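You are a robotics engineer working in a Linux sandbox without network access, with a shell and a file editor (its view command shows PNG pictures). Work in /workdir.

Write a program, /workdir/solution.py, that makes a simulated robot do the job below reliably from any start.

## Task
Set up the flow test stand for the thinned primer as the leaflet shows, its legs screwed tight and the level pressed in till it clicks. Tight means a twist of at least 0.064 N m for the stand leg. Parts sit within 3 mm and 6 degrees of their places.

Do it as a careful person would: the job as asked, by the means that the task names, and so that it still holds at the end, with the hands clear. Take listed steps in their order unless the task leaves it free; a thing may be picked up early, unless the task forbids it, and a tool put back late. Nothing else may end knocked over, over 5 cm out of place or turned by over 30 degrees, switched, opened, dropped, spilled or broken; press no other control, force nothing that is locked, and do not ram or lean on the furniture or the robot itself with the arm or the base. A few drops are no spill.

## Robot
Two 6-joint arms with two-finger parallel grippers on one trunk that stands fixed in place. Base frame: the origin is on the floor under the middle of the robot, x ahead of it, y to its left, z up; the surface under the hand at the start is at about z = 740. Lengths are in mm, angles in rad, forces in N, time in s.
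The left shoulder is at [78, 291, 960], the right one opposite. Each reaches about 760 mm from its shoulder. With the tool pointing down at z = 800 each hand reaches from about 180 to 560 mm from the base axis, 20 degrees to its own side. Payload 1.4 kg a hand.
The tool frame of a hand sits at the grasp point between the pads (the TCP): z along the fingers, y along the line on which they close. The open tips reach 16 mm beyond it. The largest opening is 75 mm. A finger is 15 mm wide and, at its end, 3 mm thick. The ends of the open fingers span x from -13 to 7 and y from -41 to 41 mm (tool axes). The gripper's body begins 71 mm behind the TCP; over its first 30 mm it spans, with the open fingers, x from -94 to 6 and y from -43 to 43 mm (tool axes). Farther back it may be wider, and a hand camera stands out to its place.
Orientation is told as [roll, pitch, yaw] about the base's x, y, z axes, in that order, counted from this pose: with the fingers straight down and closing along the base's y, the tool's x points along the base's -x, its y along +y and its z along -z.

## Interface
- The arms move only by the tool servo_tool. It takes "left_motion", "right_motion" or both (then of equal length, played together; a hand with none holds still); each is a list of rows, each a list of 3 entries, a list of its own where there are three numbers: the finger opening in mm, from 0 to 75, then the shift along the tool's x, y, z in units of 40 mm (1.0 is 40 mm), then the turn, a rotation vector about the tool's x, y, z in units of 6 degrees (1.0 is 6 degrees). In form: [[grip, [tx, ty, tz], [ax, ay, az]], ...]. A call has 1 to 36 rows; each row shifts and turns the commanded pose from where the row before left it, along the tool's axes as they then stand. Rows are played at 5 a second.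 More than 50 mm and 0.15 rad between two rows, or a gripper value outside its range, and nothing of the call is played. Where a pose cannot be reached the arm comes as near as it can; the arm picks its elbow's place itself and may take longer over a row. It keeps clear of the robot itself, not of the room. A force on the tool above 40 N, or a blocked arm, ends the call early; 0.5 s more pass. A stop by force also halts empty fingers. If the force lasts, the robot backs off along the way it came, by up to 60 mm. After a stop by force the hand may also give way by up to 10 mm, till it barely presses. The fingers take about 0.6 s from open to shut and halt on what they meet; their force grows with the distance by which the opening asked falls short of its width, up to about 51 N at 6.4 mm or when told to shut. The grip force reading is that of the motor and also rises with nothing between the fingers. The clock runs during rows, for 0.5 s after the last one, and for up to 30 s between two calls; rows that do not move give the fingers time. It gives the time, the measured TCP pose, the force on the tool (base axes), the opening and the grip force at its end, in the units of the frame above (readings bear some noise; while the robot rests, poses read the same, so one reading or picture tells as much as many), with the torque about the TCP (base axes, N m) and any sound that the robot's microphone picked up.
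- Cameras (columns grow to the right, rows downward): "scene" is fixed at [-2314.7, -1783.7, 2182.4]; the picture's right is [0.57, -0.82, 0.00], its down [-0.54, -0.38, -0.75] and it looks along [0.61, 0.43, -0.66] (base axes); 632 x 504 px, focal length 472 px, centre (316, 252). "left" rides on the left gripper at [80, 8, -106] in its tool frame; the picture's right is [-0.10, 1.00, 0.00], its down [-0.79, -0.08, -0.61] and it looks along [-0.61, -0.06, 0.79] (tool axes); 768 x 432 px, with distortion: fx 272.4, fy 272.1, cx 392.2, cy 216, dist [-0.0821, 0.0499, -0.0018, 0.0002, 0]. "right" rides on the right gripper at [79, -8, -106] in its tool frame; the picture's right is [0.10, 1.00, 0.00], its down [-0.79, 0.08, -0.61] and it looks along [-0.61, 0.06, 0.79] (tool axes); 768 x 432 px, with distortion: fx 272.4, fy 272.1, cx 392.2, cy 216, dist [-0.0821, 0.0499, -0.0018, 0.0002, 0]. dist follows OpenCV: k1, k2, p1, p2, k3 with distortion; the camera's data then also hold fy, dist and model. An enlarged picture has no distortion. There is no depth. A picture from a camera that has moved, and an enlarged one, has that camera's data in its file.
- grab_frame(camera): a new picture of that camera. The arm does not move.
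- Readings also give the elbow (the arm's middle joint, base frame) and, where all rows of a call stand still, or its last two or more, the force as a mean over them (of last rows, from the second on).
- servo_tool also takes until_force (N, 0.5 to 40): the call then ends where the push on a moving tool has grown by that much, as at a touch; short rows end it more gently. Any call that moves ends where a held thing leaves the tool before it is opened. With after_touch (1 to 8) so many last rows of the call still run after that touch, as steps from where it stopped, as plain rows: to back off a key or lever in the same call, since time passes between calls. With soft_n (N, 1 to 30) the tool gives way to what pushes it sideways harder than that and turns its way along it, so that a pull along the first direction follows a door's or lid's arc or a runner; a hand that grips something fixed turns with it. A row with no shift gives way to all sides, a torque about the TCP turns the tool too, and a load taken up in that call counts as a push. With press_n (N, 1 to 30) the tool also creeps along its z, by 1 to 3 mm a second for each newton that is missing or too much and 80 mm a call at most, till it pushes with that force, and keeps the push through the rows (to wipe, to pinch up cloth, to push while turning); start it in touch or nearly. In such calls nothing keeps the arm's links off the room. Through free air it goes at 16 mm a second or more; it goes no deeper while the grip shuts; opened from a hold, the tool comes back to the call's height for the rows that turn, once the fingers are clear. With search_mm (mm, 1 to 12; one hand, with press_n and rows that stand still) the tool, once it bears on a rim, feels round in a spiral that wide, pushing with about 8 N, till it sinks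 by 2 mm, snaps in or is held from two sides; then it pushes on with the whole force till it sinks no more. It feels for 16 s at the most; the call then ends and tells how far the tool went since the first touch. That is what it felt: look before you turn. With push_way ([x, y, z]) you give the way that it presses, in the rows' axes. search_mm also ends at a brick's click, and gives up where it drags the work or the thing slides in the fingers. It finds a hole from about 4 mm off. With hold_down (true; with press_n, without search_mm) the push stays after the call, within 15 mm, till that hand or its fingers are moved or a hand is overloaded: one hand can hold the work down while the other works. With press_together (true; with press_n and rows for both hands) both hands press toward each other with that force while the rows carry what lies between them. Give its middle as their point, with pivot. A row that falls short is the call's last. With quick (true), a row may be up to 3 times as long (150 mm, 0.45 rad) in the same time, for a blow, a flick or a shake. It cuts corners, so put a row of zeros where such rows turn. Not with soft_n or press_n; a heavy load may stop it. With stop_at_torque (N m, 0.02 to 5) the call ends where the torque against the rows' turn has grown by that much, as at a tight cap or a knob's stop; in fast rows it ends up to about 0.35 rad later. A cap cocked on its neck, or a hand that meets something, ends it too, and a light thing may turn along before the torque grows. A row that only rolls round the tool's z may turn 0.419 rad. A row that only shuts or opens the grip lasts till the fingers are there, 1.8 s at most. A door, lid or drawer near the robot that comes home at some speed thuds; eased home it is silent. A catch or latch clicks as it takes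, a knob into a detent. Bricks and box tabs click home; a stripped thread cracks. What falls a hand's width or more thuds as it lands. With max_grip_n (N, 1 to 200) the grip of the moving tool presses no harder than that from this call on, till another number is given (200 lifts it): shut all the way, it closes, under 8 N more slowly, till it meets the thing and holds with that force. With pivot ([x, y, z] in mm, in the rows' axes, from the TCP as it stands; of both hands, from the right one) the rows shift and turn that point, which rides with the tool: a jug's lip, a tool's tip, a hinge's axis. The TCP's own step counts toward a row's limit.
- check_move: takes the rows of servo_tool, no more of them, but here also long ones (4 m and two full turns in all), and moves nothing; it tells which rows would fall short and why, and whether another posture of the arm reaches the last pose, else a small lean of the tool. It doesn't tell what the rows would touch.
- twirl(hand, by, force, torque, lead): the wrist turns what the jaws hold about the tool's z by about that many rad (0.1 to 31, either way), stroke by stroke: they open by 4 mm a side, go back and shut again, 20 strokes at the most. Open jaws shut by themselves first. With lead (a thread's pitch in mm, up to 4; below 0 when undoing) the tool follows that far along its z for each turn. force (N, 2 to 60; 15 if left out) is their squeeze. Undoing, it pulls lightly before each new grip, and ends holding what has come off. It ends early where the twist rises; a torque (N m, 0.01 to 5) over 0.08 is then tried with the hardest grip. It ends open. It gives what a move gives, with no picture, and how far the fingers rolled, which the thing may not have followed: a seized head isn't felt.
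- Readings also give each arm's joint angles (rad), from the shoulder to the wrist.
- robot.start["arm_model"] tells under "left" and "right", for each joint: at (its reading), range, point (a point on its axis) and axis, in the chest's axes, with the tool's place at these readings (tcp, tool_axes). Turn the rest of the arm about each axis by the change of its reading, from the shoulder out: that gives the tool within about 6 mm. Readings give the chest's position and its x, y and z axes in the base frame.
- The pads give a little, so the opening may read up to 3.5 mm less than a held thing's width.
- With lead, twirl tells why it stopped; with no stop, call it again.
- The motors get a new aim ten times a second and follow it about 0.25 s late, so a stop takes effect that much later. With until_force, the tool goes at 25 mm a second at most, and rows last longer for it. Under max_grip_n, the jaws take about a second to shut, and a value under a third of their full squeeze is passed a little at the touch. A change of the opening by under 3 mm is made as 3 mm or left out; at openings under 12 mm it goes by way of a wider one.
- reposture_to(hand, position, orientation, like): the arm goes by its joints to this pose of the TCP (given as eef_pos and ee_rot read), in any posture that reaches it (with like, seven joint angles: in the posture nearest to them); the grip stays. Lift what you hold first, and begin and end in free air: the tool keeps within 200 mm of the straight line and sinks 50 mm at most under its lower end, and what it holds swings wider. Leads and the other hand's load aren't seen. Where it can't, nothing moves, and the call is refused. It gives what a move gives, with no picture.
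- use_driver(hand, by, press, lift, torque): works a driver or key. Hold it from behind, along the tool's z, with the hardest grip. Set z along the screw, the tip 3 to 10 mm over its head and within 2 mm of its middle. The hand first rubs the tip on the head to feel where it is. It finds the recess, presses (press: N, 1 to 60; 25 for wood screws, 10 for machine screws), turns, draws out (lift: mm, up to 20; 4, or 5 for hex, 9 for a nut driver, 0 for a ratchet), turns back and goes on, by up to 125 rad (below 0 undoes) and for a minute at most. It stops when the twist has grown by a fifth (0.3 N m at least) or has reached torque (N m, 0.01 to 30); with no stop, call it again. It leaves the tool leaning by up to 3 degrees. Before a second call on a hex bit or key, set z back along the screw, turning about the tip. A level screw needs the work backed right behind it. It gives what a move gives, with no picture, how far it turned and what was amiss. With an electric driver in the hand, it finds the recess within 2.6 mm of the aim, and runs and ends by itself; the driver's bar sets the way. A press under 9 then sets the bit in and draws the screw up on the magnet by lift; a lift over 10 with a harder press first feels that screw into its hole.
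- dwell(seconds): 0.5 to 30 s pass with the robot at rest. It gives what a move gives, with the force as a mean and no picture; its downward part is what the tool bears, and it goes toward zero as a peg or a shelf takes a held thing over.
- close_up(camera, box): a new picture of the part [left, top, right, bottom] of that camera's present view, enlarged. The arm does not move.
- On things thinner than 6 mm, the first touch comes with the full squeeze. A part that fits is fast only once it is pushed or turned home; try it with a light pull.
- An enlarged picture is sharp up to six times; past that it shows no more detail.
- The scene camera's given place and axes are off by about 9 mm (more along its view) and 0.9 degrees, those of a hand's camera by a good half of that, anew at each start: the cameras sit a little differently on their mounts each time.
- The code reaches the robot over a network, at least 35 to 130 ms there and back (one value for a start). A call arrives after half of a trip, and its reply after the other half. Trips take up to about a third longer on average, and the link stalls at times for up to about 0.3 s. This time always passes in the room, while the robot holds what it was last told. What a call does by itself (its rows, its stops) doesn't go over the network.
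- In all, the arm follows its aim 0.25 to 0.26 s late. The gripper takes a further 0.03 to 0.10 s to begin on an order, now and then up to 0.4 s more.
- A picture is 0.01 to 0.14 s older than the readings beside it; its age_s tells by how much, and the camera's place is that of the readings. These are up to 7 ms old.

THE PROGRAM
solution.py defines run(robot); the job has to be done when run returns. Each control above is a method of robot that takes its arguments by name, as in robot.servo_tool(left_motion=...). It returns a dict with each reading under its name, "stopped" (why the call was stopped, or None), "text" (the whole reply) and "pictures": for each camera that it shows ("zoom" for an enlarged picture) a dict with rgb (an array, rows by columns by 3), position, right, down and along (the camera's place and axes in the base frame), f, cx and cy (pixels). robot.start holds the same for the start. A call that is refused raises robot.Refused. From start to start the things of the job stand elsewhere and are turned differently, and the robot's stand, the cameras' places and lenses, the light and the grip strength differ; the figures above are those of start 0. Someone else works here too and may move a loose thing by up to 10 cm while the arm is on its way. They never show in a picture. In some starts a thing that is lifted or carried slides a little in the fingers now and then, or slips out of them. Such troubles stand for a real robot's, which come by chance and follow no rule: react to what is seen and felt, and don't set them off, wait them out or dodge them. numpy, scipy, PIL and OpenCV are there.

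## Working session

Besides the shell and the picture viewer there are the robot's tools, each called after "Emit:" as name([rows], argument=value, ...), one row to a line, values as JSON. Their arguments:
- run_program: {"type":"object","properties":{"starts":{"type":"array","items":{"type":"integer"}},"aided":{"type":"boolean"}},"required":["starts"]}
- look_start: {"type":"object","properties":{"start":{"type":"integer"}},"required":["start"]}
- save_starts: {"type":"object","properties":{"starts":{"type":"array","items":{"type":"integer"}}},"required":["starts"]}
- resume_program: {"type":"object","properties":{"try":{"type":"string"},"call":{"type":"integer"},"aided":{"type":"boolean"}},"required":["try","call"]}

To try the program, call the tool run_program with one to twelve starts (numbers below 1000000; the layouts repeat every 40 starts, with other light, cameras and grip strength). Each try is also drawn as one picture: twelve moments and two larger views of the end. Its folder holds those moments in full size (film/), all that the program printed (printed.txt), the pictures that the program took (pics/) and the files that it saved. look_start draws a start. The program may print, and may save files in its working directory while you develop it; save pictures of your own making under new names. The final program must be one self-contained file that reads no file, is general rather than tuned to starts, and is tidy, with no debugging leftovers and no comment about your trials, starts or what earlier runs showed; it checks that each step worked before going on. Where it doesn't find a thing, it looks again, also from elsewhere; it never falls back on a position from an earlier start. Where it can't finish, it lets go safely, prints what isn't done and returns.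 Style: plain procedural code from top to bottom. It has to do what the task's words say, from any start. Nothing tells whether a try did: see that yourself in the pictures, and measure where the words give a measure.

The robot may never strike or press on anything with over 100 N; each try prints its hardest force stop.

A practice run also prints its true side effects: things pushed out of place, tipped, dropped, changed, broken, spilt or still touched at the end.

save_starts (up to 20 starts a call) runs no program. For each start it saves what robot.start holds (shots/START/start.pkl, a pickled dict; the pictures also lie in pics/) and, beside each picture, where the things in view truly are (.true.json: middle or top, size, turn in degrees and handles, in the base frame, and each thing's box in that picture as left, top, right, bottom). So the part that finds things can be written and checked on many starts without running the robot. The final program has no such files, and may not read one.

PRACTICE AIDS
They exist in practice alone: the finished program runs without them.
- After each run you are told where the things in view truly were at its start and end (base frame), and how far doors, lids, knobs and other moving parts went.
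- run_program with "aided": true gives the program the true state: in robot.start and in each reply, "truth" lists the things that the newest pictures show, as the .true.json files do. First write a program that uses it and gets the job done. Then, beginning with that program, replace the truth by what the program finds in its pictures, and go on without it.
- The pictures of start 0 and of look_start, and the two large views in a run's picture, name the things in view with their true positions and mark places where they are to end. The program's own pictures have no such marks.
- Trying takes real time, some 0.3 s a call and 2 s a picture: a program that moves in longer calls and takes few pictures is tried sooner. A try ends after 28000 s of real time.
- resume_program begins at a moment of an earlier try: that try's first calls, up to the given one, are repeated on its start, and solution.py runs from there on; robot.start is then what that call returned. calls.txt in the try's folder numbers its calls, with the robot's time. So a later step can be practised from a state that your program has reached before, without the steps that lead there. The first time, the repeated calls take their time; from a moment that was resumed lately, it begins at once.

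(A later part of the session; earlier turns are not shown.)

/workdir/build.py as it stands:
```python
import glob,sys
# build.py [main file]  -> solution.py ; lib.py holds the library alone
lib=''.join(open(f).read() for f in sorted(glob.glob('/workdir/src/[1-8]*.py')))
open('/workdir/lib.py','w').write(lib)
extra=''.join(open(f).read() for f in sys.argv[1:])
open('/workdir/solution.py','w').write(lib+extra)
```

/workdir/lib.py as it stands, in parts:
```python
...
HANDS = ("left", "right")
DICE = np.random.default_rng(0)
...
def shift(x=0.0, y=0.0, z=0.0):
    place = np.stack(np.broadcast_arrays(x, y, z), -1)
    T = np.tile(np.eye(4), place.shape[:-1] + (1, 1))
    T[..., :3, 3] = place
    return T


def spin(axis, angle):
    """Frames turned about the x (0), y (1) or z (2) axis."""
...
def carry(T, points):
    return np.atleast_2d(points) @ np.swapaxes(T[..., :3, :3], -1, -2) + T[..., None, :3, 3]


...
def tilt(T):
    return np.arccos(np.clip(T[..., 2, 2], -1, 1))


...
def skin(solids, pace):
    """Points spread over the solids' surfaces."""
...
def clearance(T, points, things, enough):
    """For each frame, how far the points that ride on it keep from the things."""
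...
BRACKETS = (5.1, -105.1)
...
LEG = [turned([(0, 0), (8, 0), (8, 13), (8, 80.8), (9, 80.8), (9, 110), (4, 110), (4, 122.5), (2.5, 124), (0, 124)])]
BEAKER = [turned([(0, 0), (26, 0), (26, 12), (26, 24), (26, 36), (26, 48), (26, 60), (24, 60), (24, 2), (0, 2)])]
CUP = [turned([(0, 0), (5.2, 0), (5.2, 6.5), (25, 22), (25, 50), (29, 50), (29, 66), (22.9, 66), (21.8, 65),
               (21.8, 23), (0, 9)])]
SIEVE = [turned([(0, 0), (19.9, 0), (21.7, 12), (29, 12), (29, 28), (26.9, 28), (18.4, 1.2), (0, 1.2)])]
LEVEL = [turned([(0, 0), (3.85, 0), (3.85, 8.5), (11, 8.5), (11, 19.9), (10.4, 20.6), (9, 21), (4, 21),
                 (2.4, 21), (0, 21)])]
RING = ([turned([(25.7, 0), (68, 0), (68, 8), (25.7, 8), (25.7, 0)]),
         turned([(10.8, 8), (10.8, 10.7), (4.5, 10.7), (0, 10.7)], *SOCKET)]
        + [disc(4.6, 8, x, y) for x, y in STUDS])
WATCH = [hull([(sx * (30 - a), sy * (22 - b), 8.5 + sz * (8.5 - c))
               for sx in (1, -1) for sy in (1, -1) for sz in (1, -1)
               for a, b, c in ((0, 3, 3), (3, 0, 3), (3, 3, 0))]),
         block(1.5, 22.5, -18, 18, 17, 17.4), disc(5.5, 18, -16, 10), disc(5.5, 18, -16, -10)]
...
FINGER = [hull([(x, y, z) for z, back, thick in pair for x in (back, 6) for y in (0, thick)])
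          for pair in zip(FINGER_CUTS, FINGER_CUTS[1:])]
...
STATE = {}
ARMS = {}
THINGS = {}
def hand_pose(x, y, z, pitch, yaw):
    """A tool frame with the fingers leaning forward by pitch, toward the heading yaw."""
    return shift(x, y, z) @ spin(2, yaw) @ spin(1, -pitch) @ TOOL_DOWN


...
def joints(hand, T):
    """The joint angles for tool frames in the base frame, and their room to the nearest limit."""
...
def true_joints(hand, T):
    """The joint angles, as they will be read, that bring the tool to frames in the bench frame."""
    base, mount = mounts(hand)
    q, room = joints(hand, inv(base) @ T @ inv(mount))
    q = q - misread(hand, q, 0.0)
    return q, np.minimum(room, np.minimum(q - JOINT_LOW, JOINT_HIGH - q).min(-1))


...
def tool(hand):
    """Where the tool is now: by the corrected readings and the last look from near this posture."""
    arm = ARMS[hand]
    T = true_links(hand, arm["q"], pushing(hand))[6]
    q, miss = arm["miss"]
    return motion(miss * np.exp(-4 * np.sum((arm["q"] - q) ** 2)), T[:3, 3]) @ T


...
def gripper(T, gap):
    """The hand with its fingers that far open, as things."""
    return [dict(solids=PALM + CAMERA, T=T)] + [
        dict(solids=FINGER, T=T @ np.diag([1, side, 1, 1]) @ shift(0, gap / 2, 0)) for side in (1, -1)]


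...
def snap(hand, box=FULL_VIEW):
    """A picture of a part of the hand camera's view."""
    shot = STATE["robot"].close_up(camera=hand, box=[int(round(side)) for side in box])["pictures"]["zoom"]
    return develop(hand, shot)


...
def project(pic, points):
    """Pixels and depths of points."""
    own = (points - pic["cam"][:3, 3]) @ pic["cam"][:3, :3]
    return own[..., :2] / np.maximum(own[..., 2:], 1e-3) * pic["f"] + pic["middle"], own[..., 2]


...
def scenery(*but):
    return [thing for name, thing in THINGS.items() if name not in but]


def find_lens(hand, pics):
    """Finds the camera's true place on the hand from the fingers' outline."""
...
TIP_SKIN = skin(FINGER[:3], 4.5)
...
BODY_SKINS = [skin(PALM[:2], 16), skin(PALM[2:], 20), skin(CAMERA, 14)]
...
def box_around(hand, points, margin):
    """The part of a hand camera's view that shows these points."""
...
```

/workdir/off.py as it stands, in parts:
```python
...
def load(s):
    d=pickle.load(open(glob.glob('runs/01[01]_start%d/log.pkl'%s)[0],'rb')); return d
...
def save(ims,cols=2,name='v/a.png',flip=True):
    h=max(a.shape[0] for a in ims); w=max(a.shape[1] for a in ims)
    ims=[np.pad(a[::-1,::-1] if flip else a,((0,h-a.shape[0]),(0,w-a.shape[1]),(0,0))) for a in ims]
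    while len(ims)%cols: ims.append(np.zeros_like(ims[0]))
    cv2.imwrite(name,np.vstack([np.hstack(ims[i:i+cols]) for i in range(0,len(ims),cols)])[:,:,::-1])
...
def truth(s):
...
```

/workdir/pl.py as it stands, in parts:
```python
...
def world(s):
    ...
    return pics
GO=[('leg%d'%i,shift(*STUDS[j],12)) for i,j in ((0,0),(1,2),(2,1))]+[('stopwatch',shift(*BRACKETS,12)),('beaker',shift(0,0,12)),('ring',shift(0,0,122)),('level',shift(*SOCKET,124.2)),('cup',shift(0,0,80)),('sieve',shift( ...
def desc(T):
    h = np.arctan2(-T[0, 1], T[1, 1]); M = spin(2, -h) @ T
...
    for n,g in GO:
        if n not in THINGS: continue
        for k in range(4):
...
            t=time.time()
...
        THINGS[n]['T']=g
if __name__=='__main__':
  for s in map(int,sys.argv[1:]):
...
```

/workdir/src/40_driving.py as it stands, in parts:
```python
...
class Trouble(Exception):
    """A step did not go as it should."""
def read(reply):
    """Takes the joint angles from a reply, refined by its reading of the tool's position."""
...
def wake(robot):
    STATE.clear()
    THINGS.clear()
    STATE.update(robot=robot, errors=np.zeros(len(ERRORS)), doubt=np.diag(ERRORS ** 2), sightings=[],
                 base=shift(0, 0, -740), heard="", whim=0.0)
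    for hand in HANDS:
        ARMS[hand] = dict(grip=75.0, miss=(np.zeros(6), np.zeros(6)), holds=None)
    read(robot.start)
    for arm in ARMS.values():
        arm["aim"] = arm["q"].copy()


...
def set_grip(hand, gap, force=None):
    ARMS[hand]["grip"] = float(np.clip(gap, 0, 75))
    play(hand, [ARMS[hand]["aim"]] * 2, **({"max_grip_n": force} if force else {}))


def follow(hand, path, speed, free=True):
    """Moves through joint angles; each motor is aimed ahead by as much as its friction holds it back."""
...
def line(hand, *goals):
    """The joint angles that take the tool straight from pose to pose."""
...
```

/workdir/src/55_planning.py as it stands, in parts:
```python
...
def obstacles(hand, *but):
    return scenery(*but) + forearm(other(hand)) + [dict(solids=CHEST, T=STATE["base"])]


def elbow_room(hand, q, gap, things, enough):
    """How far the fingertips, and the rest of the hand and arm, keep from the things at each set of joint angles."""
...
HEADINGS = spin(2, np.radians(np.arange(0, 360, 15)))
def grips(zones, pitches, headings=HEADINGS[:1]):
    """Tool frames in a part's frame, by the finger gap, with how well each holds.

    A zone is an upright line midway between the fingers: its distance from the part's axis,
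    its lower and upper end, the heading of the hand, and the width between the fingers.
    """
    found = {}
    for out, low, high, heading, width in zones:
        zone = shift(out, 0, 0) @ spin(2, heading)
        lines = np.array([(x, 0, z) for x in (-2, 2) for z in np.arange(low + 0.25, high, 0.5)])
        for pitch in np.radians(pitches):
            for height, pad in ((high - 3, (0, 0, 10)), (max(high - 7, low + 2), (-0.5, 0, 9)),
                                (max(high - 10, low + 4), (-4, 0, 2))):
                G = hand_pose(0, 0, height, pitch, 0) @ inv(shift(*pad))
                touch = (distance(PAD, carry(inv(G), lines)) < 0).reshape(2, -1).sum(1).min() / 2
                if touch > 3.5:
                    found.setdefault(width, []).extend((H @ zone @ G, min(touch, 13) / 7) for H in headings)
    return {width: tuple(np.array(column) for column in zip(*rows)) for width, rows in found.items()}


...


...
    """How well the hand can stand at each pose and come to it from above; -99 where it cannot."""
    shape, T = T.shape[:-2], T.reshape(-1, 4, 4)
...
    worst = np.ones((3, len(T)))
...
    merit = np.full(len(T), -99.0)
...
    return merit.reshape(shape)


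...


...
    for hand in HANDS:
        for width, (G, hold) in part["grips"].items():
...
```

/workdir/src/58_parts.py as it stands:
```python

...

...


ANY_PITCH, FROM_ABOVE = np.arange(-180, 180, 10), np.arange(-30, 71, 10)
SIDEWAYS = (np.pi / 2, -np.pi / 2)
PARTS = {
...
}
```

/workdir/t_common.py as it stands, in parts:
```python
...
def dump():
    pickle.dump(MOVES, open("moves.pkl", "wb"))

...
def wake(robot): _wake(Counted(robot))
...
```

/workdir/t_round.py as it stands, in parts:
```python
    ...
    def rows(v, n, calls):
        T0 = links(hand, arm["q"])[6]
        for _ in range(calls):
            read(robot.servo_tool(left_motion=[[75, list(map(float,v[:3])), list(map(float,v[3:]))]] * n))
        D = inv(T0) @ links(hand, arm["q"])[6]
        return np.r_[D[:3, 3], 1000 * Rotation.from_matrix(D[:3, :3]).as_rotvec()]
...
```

```bash
cd /workdir && python3 - <<'E'
s=open('src/55_planning.py').read()
a=s.index("def rate(")
s=s[:a]+'''def backed(T, height):
    """Tool frames drawn back upward, the way that the open fingers come to a part."""
    way = Z - T[..., 2:3, 1] * T[..., :3, 1]
    way = height * way / (norm(way, axis=-1, keepdims=True) + 1e-9)
    return shift(*np.moveaxis(way, -1, 0)) @ T


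def rate(hand, T, gap, things, heights=(0, 14, 32, 55)):
    """How well the hand can stand at each pose and come to it from above; -99 where it cannot."""
    shape, T = T.shape[:-2], T.reshape(-1, 4, 4)
    good = np.flatnonzero((T[:, 2, 2] < 0.2) & (np.abs(T[:, 2, 1]) < 0.55))
    worst = np.ones((3, len(T)))
    for height in heights:
        room = true_joints(hand, backed(T[good], height))[1]
        worst[0, good] = np.minimum(worst[0, good], room / 0.3)
        good = good[room > 0.05]
    for height in heights:
        if len(good):
            tips, body = elbow_room(hand, true_joints(hand, backed(T[good], height))[0], gap, things, (3.5, 15))
            worst[1:, good] = np.minimum(worst[1:, good], [tips / 3.5, body / 15])
            good = good[(tips > 0.8) & (body > 3)]
    merit = np.full(len(T), -99.0)
    merit[good] = (np.sqrt(worst[:, good]).sum(0) * 1.5 - 0.8 * (tilt(T[good]) - 2.75) ** 2
                   - 3 * T[good, 2, 1] ** 2)
    return merit.reshape(shape)


def turns_of(part):
    """The turns that leave a part as it is."""
    return HEADINGS if part["round"] else np.eye(4)[None]


def chances(name, T):
    """For each hand and grip in turn: how well it takes or leaves the part at this pose, and the tool in its frame."""
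    part, merits, tools = THINGS[name], [], []
    for hand in HANDS:
        for width, (G, hold) in part["grips"].items():
            G = turns_of(part)[:, None] @ G
            merit = rate(hand, T @ G, width + 8, obstacles(hand, name) + [dict(part, T=T)]) + hold / 2
            merits.append(merit.max(0))
            tools += [dict(hand=hand, width=width, grip=G[turn, i]) for i, turn in enumerate(merit.argmax(0))]
    return np.concatenate(merits) + STATE["whim"] * DICE.normal(size=len(tools)), tools


def resting(part, x, y, heading, lean, floor=0.0):
    """A part's frame where it rests with its middle over a point, leaning toward the heading."""
    T = spin(2, heading) @ spin(1, lean) @ shift(*-part["middle"])
    return shift(x, y, floor - carry(T, part["skin"])[..., 2].min(-1)) @ T


def free_spots(name):
    """Places on the bench with room for a part and the hand, the handiest first."""
    x, y = np.meshgrid(np.arange(-190, 250, 20.0), np.arange(-370, 380, 20.0))
    spots = shift(x.ravel(), y.ravel(), 4)
    size = norm(THINGS[name]["skin"] - THINGS[name]["middle"], axis=1).max()
    room = clearance(spots, np.array([[0, 0, 0], [0, 0, 20.0]]), scenery(name, "room"), size + 60) - size
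    spots = spots[room > 15, :3, 3]
    merit = room[room > 15] - 0.2 * norm(spots - carry(STATE["base"], (340, 0, 740)), axis=1)
    for _ in range(4):
        spot = spots[merit.argmax()]
        merit[norm(spots - spot, axis=1) < 110] -= 1000
        yield spot[:2]


def next_move(name, goal):
    """The first move of the best way to bring a part to the goal, setting it down up to twice in between."""
    part = THINGS[name]
    if part["round"]:
        axis = part["T"][:3, 2]
        part["T"] = shift(*part["T"][:3, 3]) @ spin(2, np.arctan2(axis[1], axis[0])) @ spin(1, tilt(part["T"]))
    (first, tools), (last, _) = chances(name, part["T"]), chances(name, goal)
    if (first + last).max() > 0:
        return dict(tools[(first + last).argmax()], goal=goal)
    if min(first.max(), last.max()) < -20:
        raise Trouble(f"no hand can get at the {name if first.max() < -20 else 'place of the ' + name}")
    stops, merits = [], []
    for x, y in free_spots(name):
        for lean in np.radians(part["stops"]):
            for heading in np.radians(np.arange(0, 360, 30) if lean or not part["round"] else [0]):
                stops.append(resting(part, x, y, heading, lean))
                merits.append(chances(name, stops[-1])[0])
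        M = np.array(merits)
        there, onward = (M + first).max(1), (M + last).max(1)
        between = (M[:, None] + M).max(2)
        ways = np.minimum(there, np.maximum(onward, np.minimum(between, onward).max(1) - 4))
        if ways.max() > 6:
            break
    if ways.max() < -4:
        raise Trouble(f"no hand can turn the {name} the right way")
    best = np.argmax(ways + 0.1 * (there + np.maximum(onward, 0)))
    return dict(tools[(M[best] + first).argmax()], goal=stops[best])
'''
open('src/55_planning.py','w').write(s)
open('src/58_parts.py','w').write('''

# ---------------------------------------------------------------- the loose parts

def part(solids, zones, pitches, force, stops, is_round=True, headings=HEADINGS[:1]):
    """A part with its grips, the squeeze that it needs, and the tilts (degrees) at which it may be set down."""
    points = skin(solids, 7)
    return dict(solids=solids, skin=points, middle=Z * points[:, 2].max() / 2, grips=grips(zones, pitches, headings),
                force=force, stops=stops, round=is_round)


ANY_PITCH, FROM_ABOVE = np.arange(-180, 180, 10), np.arange(-30, 71, 10)
SIDEWAYS = (np.pi / 2, -np.pi / 2)
PARTS = {
    "stopwatch": part(WATCH, [(0, 3, 15, n * np.pi / 2, (44, 60)[n % 2]) for n in range(4)], FROM_ABOVE, 20, [0], False),
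    "beaker": part(BEAKER, [(0, 40, 60, 0, 52)] + [(25, 44, 60, way, 2) for way in SIDEWAYS], ANY_PITCH, 15, [0, 90]),
    "ring": part(RING, [(46, 0, 8, way, 44) for way in SIDEWAYS], FROM_ABOVE, 200, [0], False, HEADINGS),
    "level": part(LEVEL, [(0, 8.5, 20.5, 0, 22)], ANY_PITCH, 25, [90, 110]),
    "cup": part(CUP, [(0, 50, 66, 0, 58)], ANY_PITCH, 30, [48, 82]),
    "sieve": part(SIEVE, [(0, 12, 28, 0, 58)], ANY_PITCH, 15, [0, 53, 90]),
    "leg": part(LEG, [(0, 81, 110, 0, 18)], ANY_PITCH, 30, [0, 89]),
}
''')
s=open('src/40_driving.py').read()
s=s.replace('heard="")','heard="", whim=0.0)')
open('src/40_driving.py','w').write(s)
s=open('pl.py').read()
a=s.index("if __name__")
s=s[:a]+'''def plan_all(names=None):
    for n,g in GO:
        if n not in THINGS: continue
        for k in range(4):
            if names and n not in names: break
            t=time.time()
            try: p=next_move(n,g)
            except Trouble as e: print('  ',n,'FAIL',e,THINGS[n]['T'][:3,3]); break
            print('  ',n,'%.1fs'%(time.time()-t),p['hand'],p['width'],desc(THINGS[n]['T']@p['grip']),'' if p['goal'] is g else 'via %s tilt %d'%(p['goal'][:3,3],np.degrees(tilt(p['goal']))))
            THINGS[n]['T']=p['goal']
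            if p['goal'] is g: break
        THINGS[n]['T']=g
if __name__=='__main__':
  for s in map(int,sys.argv[1:]):
    world(s); STATE['whim']=0; print('start',s,truth(s)['origin']); plan_all()
'''
s=s.replace(s[s.index("def desc("):s.index("def plan_all")],'''def desc(T):
    h = np.arctan2(-T[0, 1], T[1, 1]); M = spin(2, -h) @ T
    return "p%d h%d r%d" % (np.degrees(np.arctan2(M[0, 2], -M[2, 2])), np.degrees(h), np.degrees(np.arcsin(T[2,1])))
''')
open('pl.py','w').write(s)
E
python3 build.py; ls /tmp/sv0.pkl; python3 pl.py 0 2 16
```

```text
/tmp/sv0.pkl
start 0 [480.   0. 740.]
   leg0 0.5s left 18 p29 h0 r0 
   leg1 0.5s left 18 p29 h0 r0 
   leg2 0.5s left 18 p-20 h59 r0 
   stopwatch FAIL no hand can get at the place of the stopwatch [-111.  -47.    0.]
   beaker 1.0s left 2 p20 h30 r0 
   ring 0.9s left 44 p29 h-90 r0 
   level 0.5s right 22 p-29 h-75 r0 
   cup 0.5s right 58 p29 h29 r0 
   sieve 0.5s right 58 p23 h91 r-11 
start 2 [580.   0. 740.]
   leg0 0.4s right 18 p50 h59 r0 
   leg1 0.4s left 18 p50 h0 r0 
   leg2 0.4s left 18 p40 h0 r0 
   stopwatch FAIL no hand can get at the place of the stopwatch [-165. -101.    0.]
   beaker FAIL no hand can get at the place of the beaker [-122.   52.    0.]
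   ring 0.3s left 44 p40 h-45 r0 
   level FAIL no hand can get at the level [ -79.  -235.     5.5]
   cup 0.4s right 58 p50 h0 r0 
   sieve 0.3s right 58 p50 h29 r0 
start 16 [580. 150. 740.]
   leg0 0.4s left 18 p40 h0 r0 
   leg1 0.4s left 18 p29 h0 r0 
   leg2 0.4s left 18 p20 h0 r0 
   stopwatch FAIL no hand can get at the place of the stopwatch [-140. -135.    0.]
   beaker 0.9s left 2 p29 h30 r0 
   ring 0.3s left 44 p29 h-75 r0 
   level 0.5s left 22 p29 h-105 r0 
   cup 0.4s left 58 p-9 h-142 r19 
   sieve 4.5s right 58 p20 h0 r0 via [-190.  -90.    0.] tilt 0
   sieve 0.5s left 58 p40 h0 r0 
```

```bash
cd /workdir && cat > tmp_a.py <<'E'
from pl import *
def why(name,T,top=14,hands=HANDS):
    part=THINGS[name]; rows=[]
    for hand in hands:
        for width,(G,hold) in part['grips'].items():
            P=(T@turns_of(part)[:,None]@G).reshape(-1,4,4); H=np.tile(hold,len(turns_of(part)))
            ok=(P[:,2,2]<0.2)&(np.abs(P[:,2,1])<.55); P=P[ok]; H=H[ok]
            room=np.min([true_joints(hand,backed(P,h))[1] for h in (0,55)],0); ok=room>-0.1; P=P[ok]; room=room[ok]; H=H[ok]
            if not len(P): continue
            things=obstacles(hand,name)+[dict(part,T=T)]
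            tb=np.min([elbow_room(hand,true_joints(hand,backed(P,h))[0],width+8,things,(3.5,15)) for h in (0,14,32,55)],0)
            for i in range(len(P)):
                rows.append((min(room[i]*30,tb[0,i],tb[1,i]/3),hand,width,desc(P[i]),'z %.1f hold %.1f room %.2f tips %.1f body %.1f'%(P[i,2,3],H[i],room[i],tb[0,i],tb[1,i]),P[i],things))
    rows.sort(key=lambda r:-r[0])
    for r in rows[:top]:
        q=true_joints(r[1],r[5][None])[0]
        names=[n for n in THINGS if n!=name and min(np.array(elbow_room(r[1],q,r[2]+8,[THINGS[n]],(3.5,15)))[:,0]/[1,3])<1.5]
        print(*r[1:5],names)
def upto(s,name):
    world(s); STATE['whim']=0
    for n,g in GO:
        if n==name: return g
        if n in THINGS: THINGS[n]['T']=g
if __name__=='__main__':
    for s,n in ((0,'stopwatch'),(2,'stopwatch'),(2,'beaker')):
        g=upto(s,n); print(s,n); why(n,g,8)
E
cp tmp_a.py why.py; python3 why.py
```

```text
0 stopwatch
right 60 p29 h90 r0 z 32.7 hold 1.0 room 0.72 tips 3.5 body 1.7 ['leg1']
right 60 p10 h-90 r0 z 33.8 hold 1.0 room 0.08 tips 0.4 body 12.1 ['cup']
right 60 p20 h-90 r0 z 33.4 hold 1.0 room 0.00 tips 3.5 body -1.2 ['leg2']
right 60 p29 h90 r0 z 27.5 hold 1.7 room 0.74 tips -0.4 body 1.2 ['plate', 'holders', 'cup', 'leg1']
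right 60 p10 h90 r0 z 28.8 hold 1.7 room 0.50 tips 0.8 body -2.9 ['plate', 'leg1']
right 60 p10 h90 r0 z 33.8 hold 1.0 room 0.49 tips 0.6 body -2.9 ['leg1']
right 60 p20 h-90 r0 z 28.3 hold 1.7 room -0.00 tips 0.1 body -3.4 ['plate', 'leg2']
right 44 p10 h0 r0 z 33.8 hold 1.0 room 0.57 tips -1.3 body 0.1 ['plate', 'cup', 'leg1']
2 stopwatch
right 44 p50 h0 r0 z 30.4 hold 1.1 room 1.19 tips 0.1 body -4.6 ['plate', 'leg1']
right 44 p29 h0 r0 z 32.7 hold 1.0 room 0.57 tips 0.1 body -4.7 ['plate', 'leg1']
right 44 p29 h0 r0 z 27.5 hold 1.7 room 0.58 tips -0.4 body -4.7 ['plate', 'leg1']
right 44 p50 h0 r0 z 25.4 hold 1.7 room 1.17 tips -0.6 body -4.7 ['plate', 'leg1']
right 44 p40 h0 r0 z 26.6 hold 1.7 room 1.12 tips -0.6 body -4.8 ['plate', 'leg1']
right 44 p40 h0 r0 z 31.7 hold 1.0 room 1.12 tips 0.1 body -4.8 ['plate', 'leg1']
right 44 p20 h0 r0 z 28.3 hold 1.7 room -0.03 tips 0.1 body -4.8 ['plate', 'leg1']
right 44 p20 h0 r0 z 33.4 hold 1.0 room -0.05 tips 0.1 body -4.8 ['plate', 'leg1']
2 beaker
left 2 p40 h-30 r0 z 76.7 hold 1.0 room 0.42 tips 1.1 body 1.0 ['leg1', 'leg2']
right 2 p40 h29 r0 z 76.7 hold 1.0 room 0.55 tips 1.1 body 1.0 ['leg1', 'leg2']
left 2 p49 h29 r0 z 75.4 hold 1.1 room 0.09 tips 0.2 body 3.6 ['leg1']
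left 2 p50 h-30 r0 z 75.4 hold 1.1 room 1.00 tips 0.2 body 3.6 ['leg2']
right 2 p50 h-30 r0 z 75.4 hold 1.1 room 0.17 tips 0.2 body 3.6 ['leg2']
right 2 p49 h29 r0 z 75.4 hold 1.1 room 1.11 tips 0.2 body 3.6 ['leg1']
left 52 p40 h-59 r0 z 76.7 hold 1.0 room 0.14 tips 3.5 body -0.8 ['leg2']
right 52 p40 h59 r0 z 76.7 hold 1.0 room 0.30 tips 3.5 body -0.8 ['leg1']
```

```bash
cd /workdir && python3 - <<'E'
s=open('src/55_planning.py').read()
s=s.replace('''its distance from the part's axis,
    its lower''','''its place in the part's frame,
    its lower''')
s=s.replace("for out, low, high, heading, width in zones:\n        zone = shift(out, 0, 0)","for x, y, low, high, heading, width in zones:\n        zone = shift(x, y, 0)")
s=s.replace("lines = np.array([(x, 0, z) for x in (-2, 2)","lines = np.array([(side, 0, z) for side in (-2, 2)")
open('src/55_planning.py','w').write(s)
s=open('src/58_parts.py').read()
a=s.index("PARTS = {")
s=s[:a]+'''WATCH_SIDES = ([(x, 0, 3, 14.5, way, 44) for x in (-17, 0, 17) for way in (0, np.pi)]
               + [(0, y, 3, 14.5, way, 60) for y in (-9, 0, 9) for way in SIDEWAYS])
PARTS = {
    "stopwatch": part(WATCH, WATCH_SIDES, FROM_ABOVE, 25, [0], False),
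    "beaker": part(BEAKER, [(0, 0, 40, 60, 0, 52)] + [(25, 0, 44, 60, way, 2) for way in SIDEWAYS], ANY_PITCH, 15, [0, 90]),
    "ring": part(RING, [(46, 0, 0, 8, way, 44) for way in SIDEWAYS], FROM_ABOVE, 200, [0], False, HEADINGS),
    "level": part(LEVEL, [(0, 0, 8.5, 20.5, 0, 22)], ANY_PITCH, 25, [90, 110]),
    "cup": part(CUP, [(0, 0, 50, 66, 0, 58)], ANY_PITCH, 30, [48, 82]),
    "sieve": part(SIEVE, [(0, 0, 12, 28, 0, 58)], ANY_PITCH, 15, [0, 53, 90]),
    "leg": part(LEG, [(0, 0, 81, 110, 0, 18)], ANY_PITCH, 30, [0, 89]),
}
'''
open('src/58_parts.py','w').write(s)
s=open('pl.py').read()
s=s.replace("shift(*BRACKETS,12)","shift(*BRACKETS,14)").replace("('beaker',shift(0,0,12))","('beaker',shift(0,0,16))")
open('pl.py','w').write(s)
E
python3 build.py; cat > tmp_a.py <<'E'
from why import *
seen=set()
for s in range(20):
    o=truth(s)['origin']
    if tuple(o) in seen: continue
    seen.add(tuple(o)); world(s); STATE['whim']=0
    for n in ('stopwatch','beaker','level','cup','sieve'): 
        if n in THINGS: THINGS[n]['T']=shift(0,-900,0)
        else: THINGS[n]=dict(PARTS[n],T=shift(0,-900,0))
    out=[]
    for n,g in GO:
        m,tools=chances(n,g); i=m.argmax(); h=len(m)//2
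        out.append('%s %d/%d %.1f'%(n[:4],(m[:h]>0).sum(),(m[h:]>0).sum(),m[i])+(' %s %d %s'%(tools[i]['hand'][0],tools[i]['width'],desc(g@tools[i]['grip'])) if n in('stopwatch','beaker') else ''))
        THINGS[n]['T']=g
    print(s,o[:2],' | '.join(out))
E
python3 tmp_a.py
```

```text
0 [480.   0.] leg0 30/30 5.4 | leg1 40/49 5.4 | leg2 50/26 5.4 | stop 0/6 4.4 r 60 p-10 h-90 r0 | beak 4/4 4.1 r 2 p20 h90 r0 | ring 181/159 5.0 | leve 12/12 5.0 | cup 11/10 5.0 | siev 32/30 5.4
1 [530.  50.] leg0 19/12 5.4 | leg1 36/36 5.4 | leg2 47/17 5.4 | stop 0/2 4.1 r 60 p-10 h-90 r0 | beak 5/1 4.0 l 2 p29 h-45 r0 | ring 105/35 5.0 | leve 14/10 5.0 | cup 11/7 5.0 | siev 31/20 5.4
2 [580.   0.] leg0 12/12 5.2 | leg1 17/32 5.4 | leg2 31/17 5.4 | stop 0/0 -98.2 l 44 p-29 h0 r0 | beak 0/0 -98.1 l 52 p-180 h0 r0 | ring 28/30 4.8 | leve 9/11 4.9 | cup 7/7 4.9 | siev 17/20 5.2
3 [530. 100.] leg0 33/12 5.4 | leg1 45/32 5.4 | leg2 53/14 5.4 | stop 0/0 -98.2 l 44 p-29 h0 r0 | beak 9/0 4.2 l 52 p-10 h-120 r0 | ring 197/24 5.0 | leve 16/7 5.0 | cup 12/6 5.0 | siev 36/16 5.4
5 [480.  50.] leg0 37/18 5.4 | leg1 46/46 5.4 | leg2 51/22 5.4 | stop 0/2 3.9 r 60 p-10 h-90 r0 | beak 10/4 4.3 l 52 p-10 h-120 r0 | ring 233/103 5.0 | leve 13/12 5.0 | cup 13/6 5.0 | siev 39/25 5.4
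6 [480. 100.] leg0 45/15 5.4 | leg1 51/38 5.4 | leg2 51/14 5.4 | stop 2/0 4.3 l 60 p10 h-90 r0 | beak 12/2 4.7 l 52 p-10 h-120 r0 | ring 300/39 5.0 | leve 14/10 5.0 | cup 17/6 5.0 | siev 44/20 5.4
7 [530.   0.] leg0 17/18 5.4 | leg1 32/44 5.4 | leg2 45/32 5.4 | stop 0/6 4.4 r 60 p-10 h-90 r0 | beak 2/3 4.0 r 2 p29 h44 r0 | ring 79/87 5.0 | leve 11/12 5.0 | cup 10/10 4.9 | siev 27/28 5.4
9 [480. 150.] leg0 49/12 5.4 | leg1 51/31 5.4 | leg2 51/11 5.4 | stop 4/0 4.9 l 60 p10 h-90 r0 | beak 11/0 4.7 l 52 p-10 h-120 r0 | ring 322/22 5.0 | leve 14/6 5.0 | cup 17/4 5.0 | siev 44/14 5.4
11 [430. 100.] leg0 51/21 5.4 | leg1 51/43 5.4 | leg2 51/17 5.4 | stop 3/0 4.9 l 60 p10 h-90 r0 | beak 11/4 4.8 l 52 p0 h0 r0 | ring 347/59 5.0 | leve 13/10 5.0 | cup 17/7 5.0 | siev 45/26 5.4
16 [580. 150.] leg0 16/6 5.4 | leg1 38/14 5.4 | leg2 44/10 5.4 | stop 0/0 -98.2 l 44 p-29 h0 r0 | beak 2/0 3.9 l 2 p29 h-45 r0 | ring 91/0 5.0 | leve 14/7 5.0 | cup 8/5 4.9 | siev 29/14 5.4
19 [580.  50.] leg0 12/12 5.2 | leg1 26/29 5.4 | leg2 38/14 5.4 | stop 0/0 -98.2 l 44 p-29 h0 r0 | beak 1/0 3.7 l 2 p29 h-59 r0 | ring 57/24 4.8 | leve 12/7 5.0 | cup 7/6 4.9 | siev 20/17 5.4
```

```bash
cd /workdir && cat > tmp_a.py <<'E'
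from why import *
for s,n in ((2,'stopwatch'),(16,'stopwatch'),(2,'beaker')):
    g=upto(s,n)
    for m in ('stopwatch','beaker','level','cup','sieve'): 
        if m in THINGS: THINGS[m]['T']=shift(0,-900,0)
    print(s,n); why(n,g,6)
E
python3 tmp_a.py; ls shots/2/pics runs/010_start2/pics | head -30
```

```text
2 stopwatch
right 44 p40 h0 r0 z 33.2 hold 1.0 room 1.19 tips 0.1 body -3.3 ['plate', 'leg1']
right 44 p50 h0 r0 z 31.9 hold 1.1 room 1.14 tips 0.1 body -4.2 ['plate', 'leg1']
right 44 p40 h0 r0 z 28.1 hold 1.6 room 1.18 tips 0.1 body -4.3 ['plate', 'leg1']
right 44 p29 h0 r0 z 34.2 hold 1.0 room 0.78 tips 0.1 body -4.3 ['plate', 'leg1']
right 44 p29 h0 r0 z 29.0 hold 1.6 room 0.79 tips 0.1 body -4.3 ['plate', 'leg1']
right 44 p50 h0 r0 z 26.9 hold 1.6 room 1.13 tips 0.1 body -4.4 ['plate', 'leg1']
16 stopwatch
right 44 p40 h0 r0 z 33.2 hold 1.0 room 0.16 tips 0.1 body -3.3 ['plate', 'leg1']
left 44 p40 h0 r0 z 33.2 hold 1.0 room 0.88 tips 0.1 body -3.3 ['plate', 'leg1']
left 44 p50 h0 r0 z 31.9 hold 1.1 room 0.98 tips 0.1 body -4.2 ['plate', 'leg1']
right 44 p50 h0 r0 z 31.9 hold 1.1 room 0.28 tips 0.1 body -4.2 ['plate', 'leg1']
left 44 p40 h0 r0 z 28.1 hold 1.6 room 0.89 tips 0.1 body -4.3 ['plate', 'leg1']
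right 44 p40 h0 r0 z 28.1 hold 1.6 room 0.17 tips 0.1 body -4.3 ['plate', 'leg1']
2 beaker
right 2 p40 h29 r0 z 80.7 hold 1.0 room 0.53 tips 1.7 body 2.2 ['leg1']
left 2 p40 h-30 r0 z 80.7 hold 1.0 room 0.40 tips 1.7 body 2.2 ['leg2']
left 2 p49 h29 r0 z 79.4 hold 1.1 room 0.07 tips 0.2 body 3.6 ['leg1']
left 2 p50 h15 r0 z 79.4 hold 1.1 room 0.59 tips 0.2 body 5.0 ['leg2']
left 2 p50 h-30 r0 z 79.4 hold 1.1 room 0.98 tips 0.2 body 3.6 ['leg2']
left 2 p50 h-14 r0 z 79.4 hold 1.1 room 0.81 tips 0.2 body 5.0 ['leg1']
runs/010_start2/pics:
000_left.json
000_left.png
000_right.json
000_right.png
000_scene.json
000_scene.png
002_zoom.json
002_zoom.png
003_zoom.json
003_zoom.png
005_zoom.json
005_zoom.png
006_zoom.json
006_zoom.png
009_zoom.json
009_zoom.png
010_zoom.json
010_zoom.png
012_zoom.json
012_zoom.png
013_zoom.json
013_zoom.png
016_zoom.json
016_zoom.png
017_zoom.json
017_zoom.png
019_zoom.json
019_zoom.png
020_zoom.json
```

View /workdir/runs/031_start0/film.png

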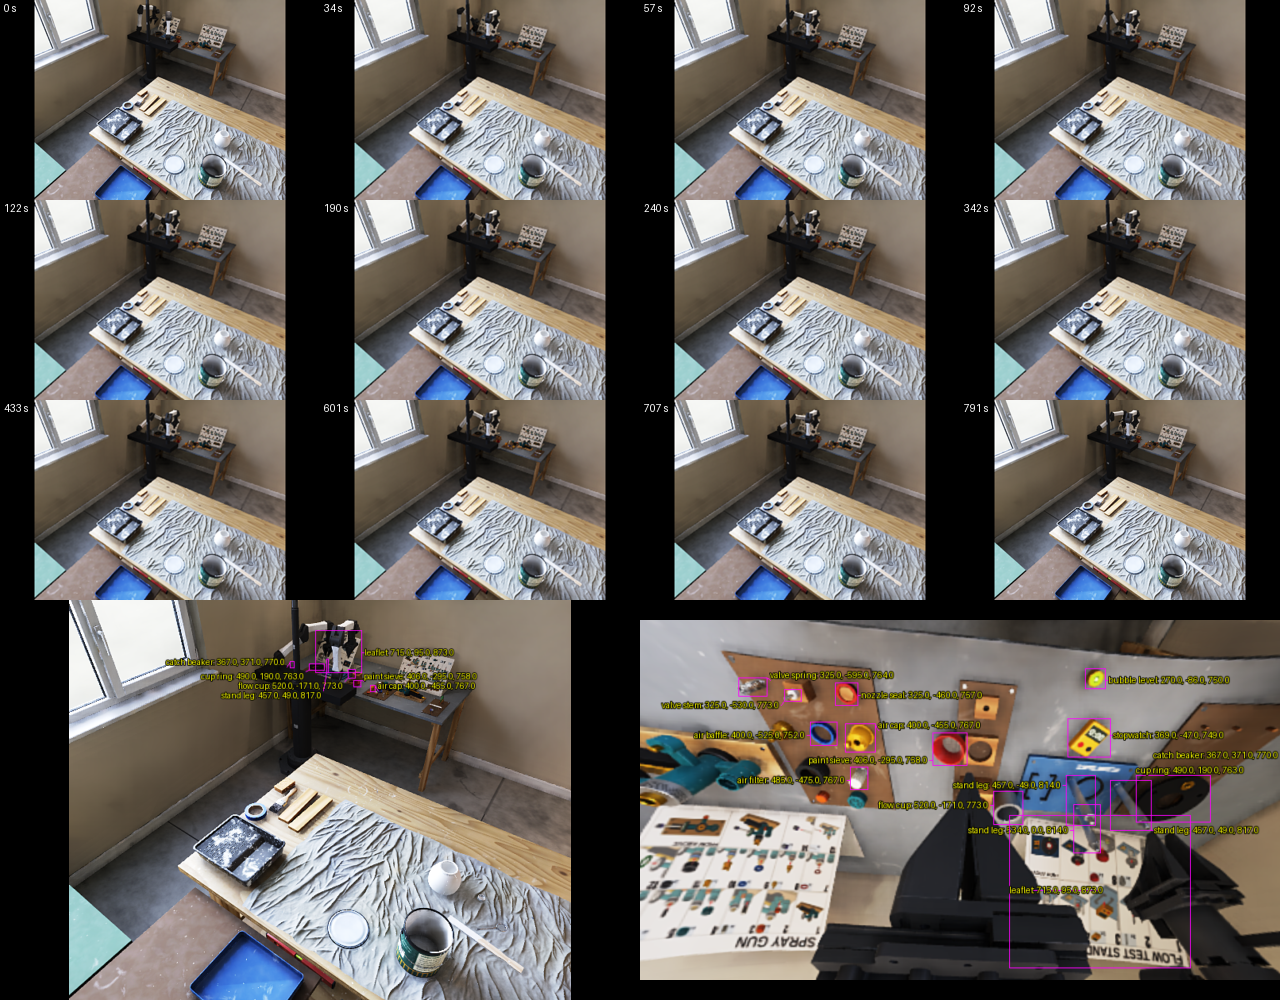

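```bash
cd /workdir && cat > t_grip.py <<'E'

def run(robot):
    wake(robot)
    follow("right", [joints("right", hand_pose(400, -200, 1000, 0.9, 1.2))[0]], 35)
    find_lens("right", [snap("right", (160, 130, 620, 388))])
    set_grip("right", 75)
    set_grip("left", 52)
    out = []
    for T in (hand_pose(450, 20, 900, 0.2, 0.0), hand_pose(430, 10, 900, 0.15, -1.3), hand_pose(400, 10, 900, 0.1, 1.3), hand_pose(440, -40, 940, 1.3, -1.4), hand_pose(440, -10, 910, 0.3, 0.7)):
        q, room = joints("left", T)
        print(q, room)
        follow("left", [q], 35)
        pts = carry(tool("left"), np.array([(x, y, z) for x in (-96, 20) for y in (-55, 55) for z in (-100, 16)]))
        pic = snap("right", box_around("right", pts, 0))
        out.append(({k: v for k, v in pic.items() if k != "tones"}, tool("left"), ARMS["left"]["gap"]))
    pickle.dump(out, open("g.pkl", "wb"))
E
python3 build.py t_common.py t_grip.py; cat > tmp_a.py <<'E'
from off import *
print(joints("right", hand_pose(400, -200, 1000, 0.9, 1.2)))
for T in (hand_pose(450, 20, 900, 0.2, 0.0), hand_pose(430, 10, 900, 0.15, -1.3), hand_pose(400, 10, 900, 0.1, 1.3), hand_pose(440, -40, 940, 1.3, -1.4), hand_pose(440, -10, 910, 0.3, 0.7)):
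    R=hand_pose(400, -200, 1000, 0.9, 1.2)
    print(joints('left',T), carry(inv(R),T[:3,3]), min(clearance(R[None],p,gripper(T,52),200)[0] for p in [TIP_SKIN+[0,37,0],TIP_SKIN-[0,37,0]]+BODY_SKINS))
E
python3 tmp_a.py
```

```text
(array([ 0.01, -0.  ,  1.89,  0.81,  0.81, -0.99]), np.float64(0.7220961424371124))
(array([-0.61,  0.89,  0.85,  1.24,  0.11, -0.6 ]), np.float64(0.2979566436923853)) [[-60.39  33.12 236.97]] 93.297651093078
(array([-0.69,  0.89,  0.86,  1.28, -0.09,  0.61]), np.float64(0.2578559540423764)) [[-50.09  48.13 224.  ]] 36.46655735459249
(array([-0.65,  0.69,  1.2 ,  1.29,  0.09, -1.95]), np.float64(0.10761112124533567)) [[-43.33  76.1  215.48]] 65.81243396803924
(array([-0.5 ,  0.43,  1.99, -0.42, -0.86,  0.33]), np.float64(0.6794447705669188)) [[-54.71  20.7  165.46]] 112.05152909098565
(array([-0.7 ,  0.97,  0.66,  1.46,  0.3 , -1.39]), np.float64(0.07547202900122474)) [[-48.59  31.57 206.02]] 47.1658036627733
```

Emit:
run_program(starts=[0])

```text
start 0: the program ran to its end; ended at 30 s after 14 calls; force stops 0; side effects: none; picture: runs/032_start0/film.png
truly, at the start (base frame, mm): catch beaker middle [367.0, 371.0, 770.0], turned -125.0 degrees; cup ring middle [490.0, 190.0, 763.0], turned -90.0 degrees; flow cup middle [520.0, -171.0, 773.0], turned 72.0 degrees; paint sieve middle [406.0, -295.0, 758.0], turned 61.0 degrees; stopwatch middle [369.0, -47.0, 749.0], turned 68.0 degrees; stand leg middle [330.0, 240.0, 808.0], turned -90.0 degrees; stand leg middle [330.0, 190.0, 808.0], turned -90.0 degrees; stand leg middle [330.0, 140.0, 808.0], turned -90.0 degrees; bubble level middle [270.0, -86.0, 750.0], turned 101.0 degrees; air cap middle [400.0, -455.0, 767.0], turned -90.0 degrees; nozzle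 seal middle [325.0, -460.0, 757.0], turned -90.0 degrees
truly, at the end (base frame, mm): catch beaker middle [367.0, 371.0, 770.0], turned -125.0 degrees; cup ring middle [490.0, 190.0, 763.0], turned -90.0 degrees; flow cup middle [520.0, -171.0, 773.0], turned 72.0 degrees; paint sieve middle [406.0, -295.0, 758.0], turned 61.0 degrees; stopwatch middle [369.0, -47.0, 749.0], turned 68.0 degrees; stand leg middle [330.0, 240.0, 808.0], turned -90.0 degrees; stand leg middle [330.0, 190.0, 808.0], turned -90.0 degrees; stand leg middle [330.0, 140.0, 808.0], turned -90.0 degrees; bubble level middle [270.0, -86.0, 750.0], turned 101.0 degrees; leaflet middle [715.0, 95.0, 873.0], turned -98.0 degrees; air cap middle [400.0, -455.0, 767.0], turned -90.0 degrees; nozzle seal middle [325.0, -460.0, 757.0], turned -90.0 degrees; air filter middle [485.0, -475.0, 767.0], turned -90.0 degrees; valve stem middle [325.0, -530.0, 773.0], turned -90.0 degrees; air baffle middle [400.0, -525.0, 752.0], turned -90.0 degrees; ring nut middle [485.0, -570.0, 760.0], turned -90.0 degrees
[-0.61  0.89  0.85  1.24  0.11 -0.6 ] 0.2979566436923853
[-0.69  0.89  0.86  1.28 -0.09  0.61] 0.2578559540423764
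[-0.65  0.69  1.2   1.29  0.09 -1.95] 0.10761112124533567
[-0.5   0.43  1.99 -0.42 -0.86  0.33] 0.6794447705669188
[-0.7   0.97  0.66  1.46  0.3  -1.39] 0.07547202900122474
```

```bash
cd /workdir && cat > tmp_a.py <<'E'
from off import *
out=pickle.load(open(sorted(glob.glob('runs/*/g.pkl'))[-1],'rb'))
ims=[]
for pic,T,gap in out:
    a=np.ascontiguousarray((255*(pic['rgb']/255)**.45).astype(np.uint8))
    for th in gripper(T,gap):
        for s in th['solids']:
            if 'corners' not in s: continue
            c=s['corners']; u=project(pic,carry(th['T'],c))[0]
            for i in range(len(c)):
                for j in range(i):
                    shared=(np.abs(c[[i,j]]@s['planes'][:,:3].T+s['planes'][:,3])<.01).all(0).sum()
                    if shared>=2: cv2.line(a,tuple(np.round(u[i]).astype(int)),tuple(np.round(u[j]).astype(int)),(0,255,0) if len(th['solids'])==5 and th['solids'] is FINGER else (255,80,0),1,cv2.LINE_AA)
    ims.append(a); print(a.shape)
save(ims)
E
python3 tmp_a.py
```

```text
(435, 768, 3)
(435, 768, 3)
(435, 768, 3)
(435, 768, 3)
(435, 768, 3)
```

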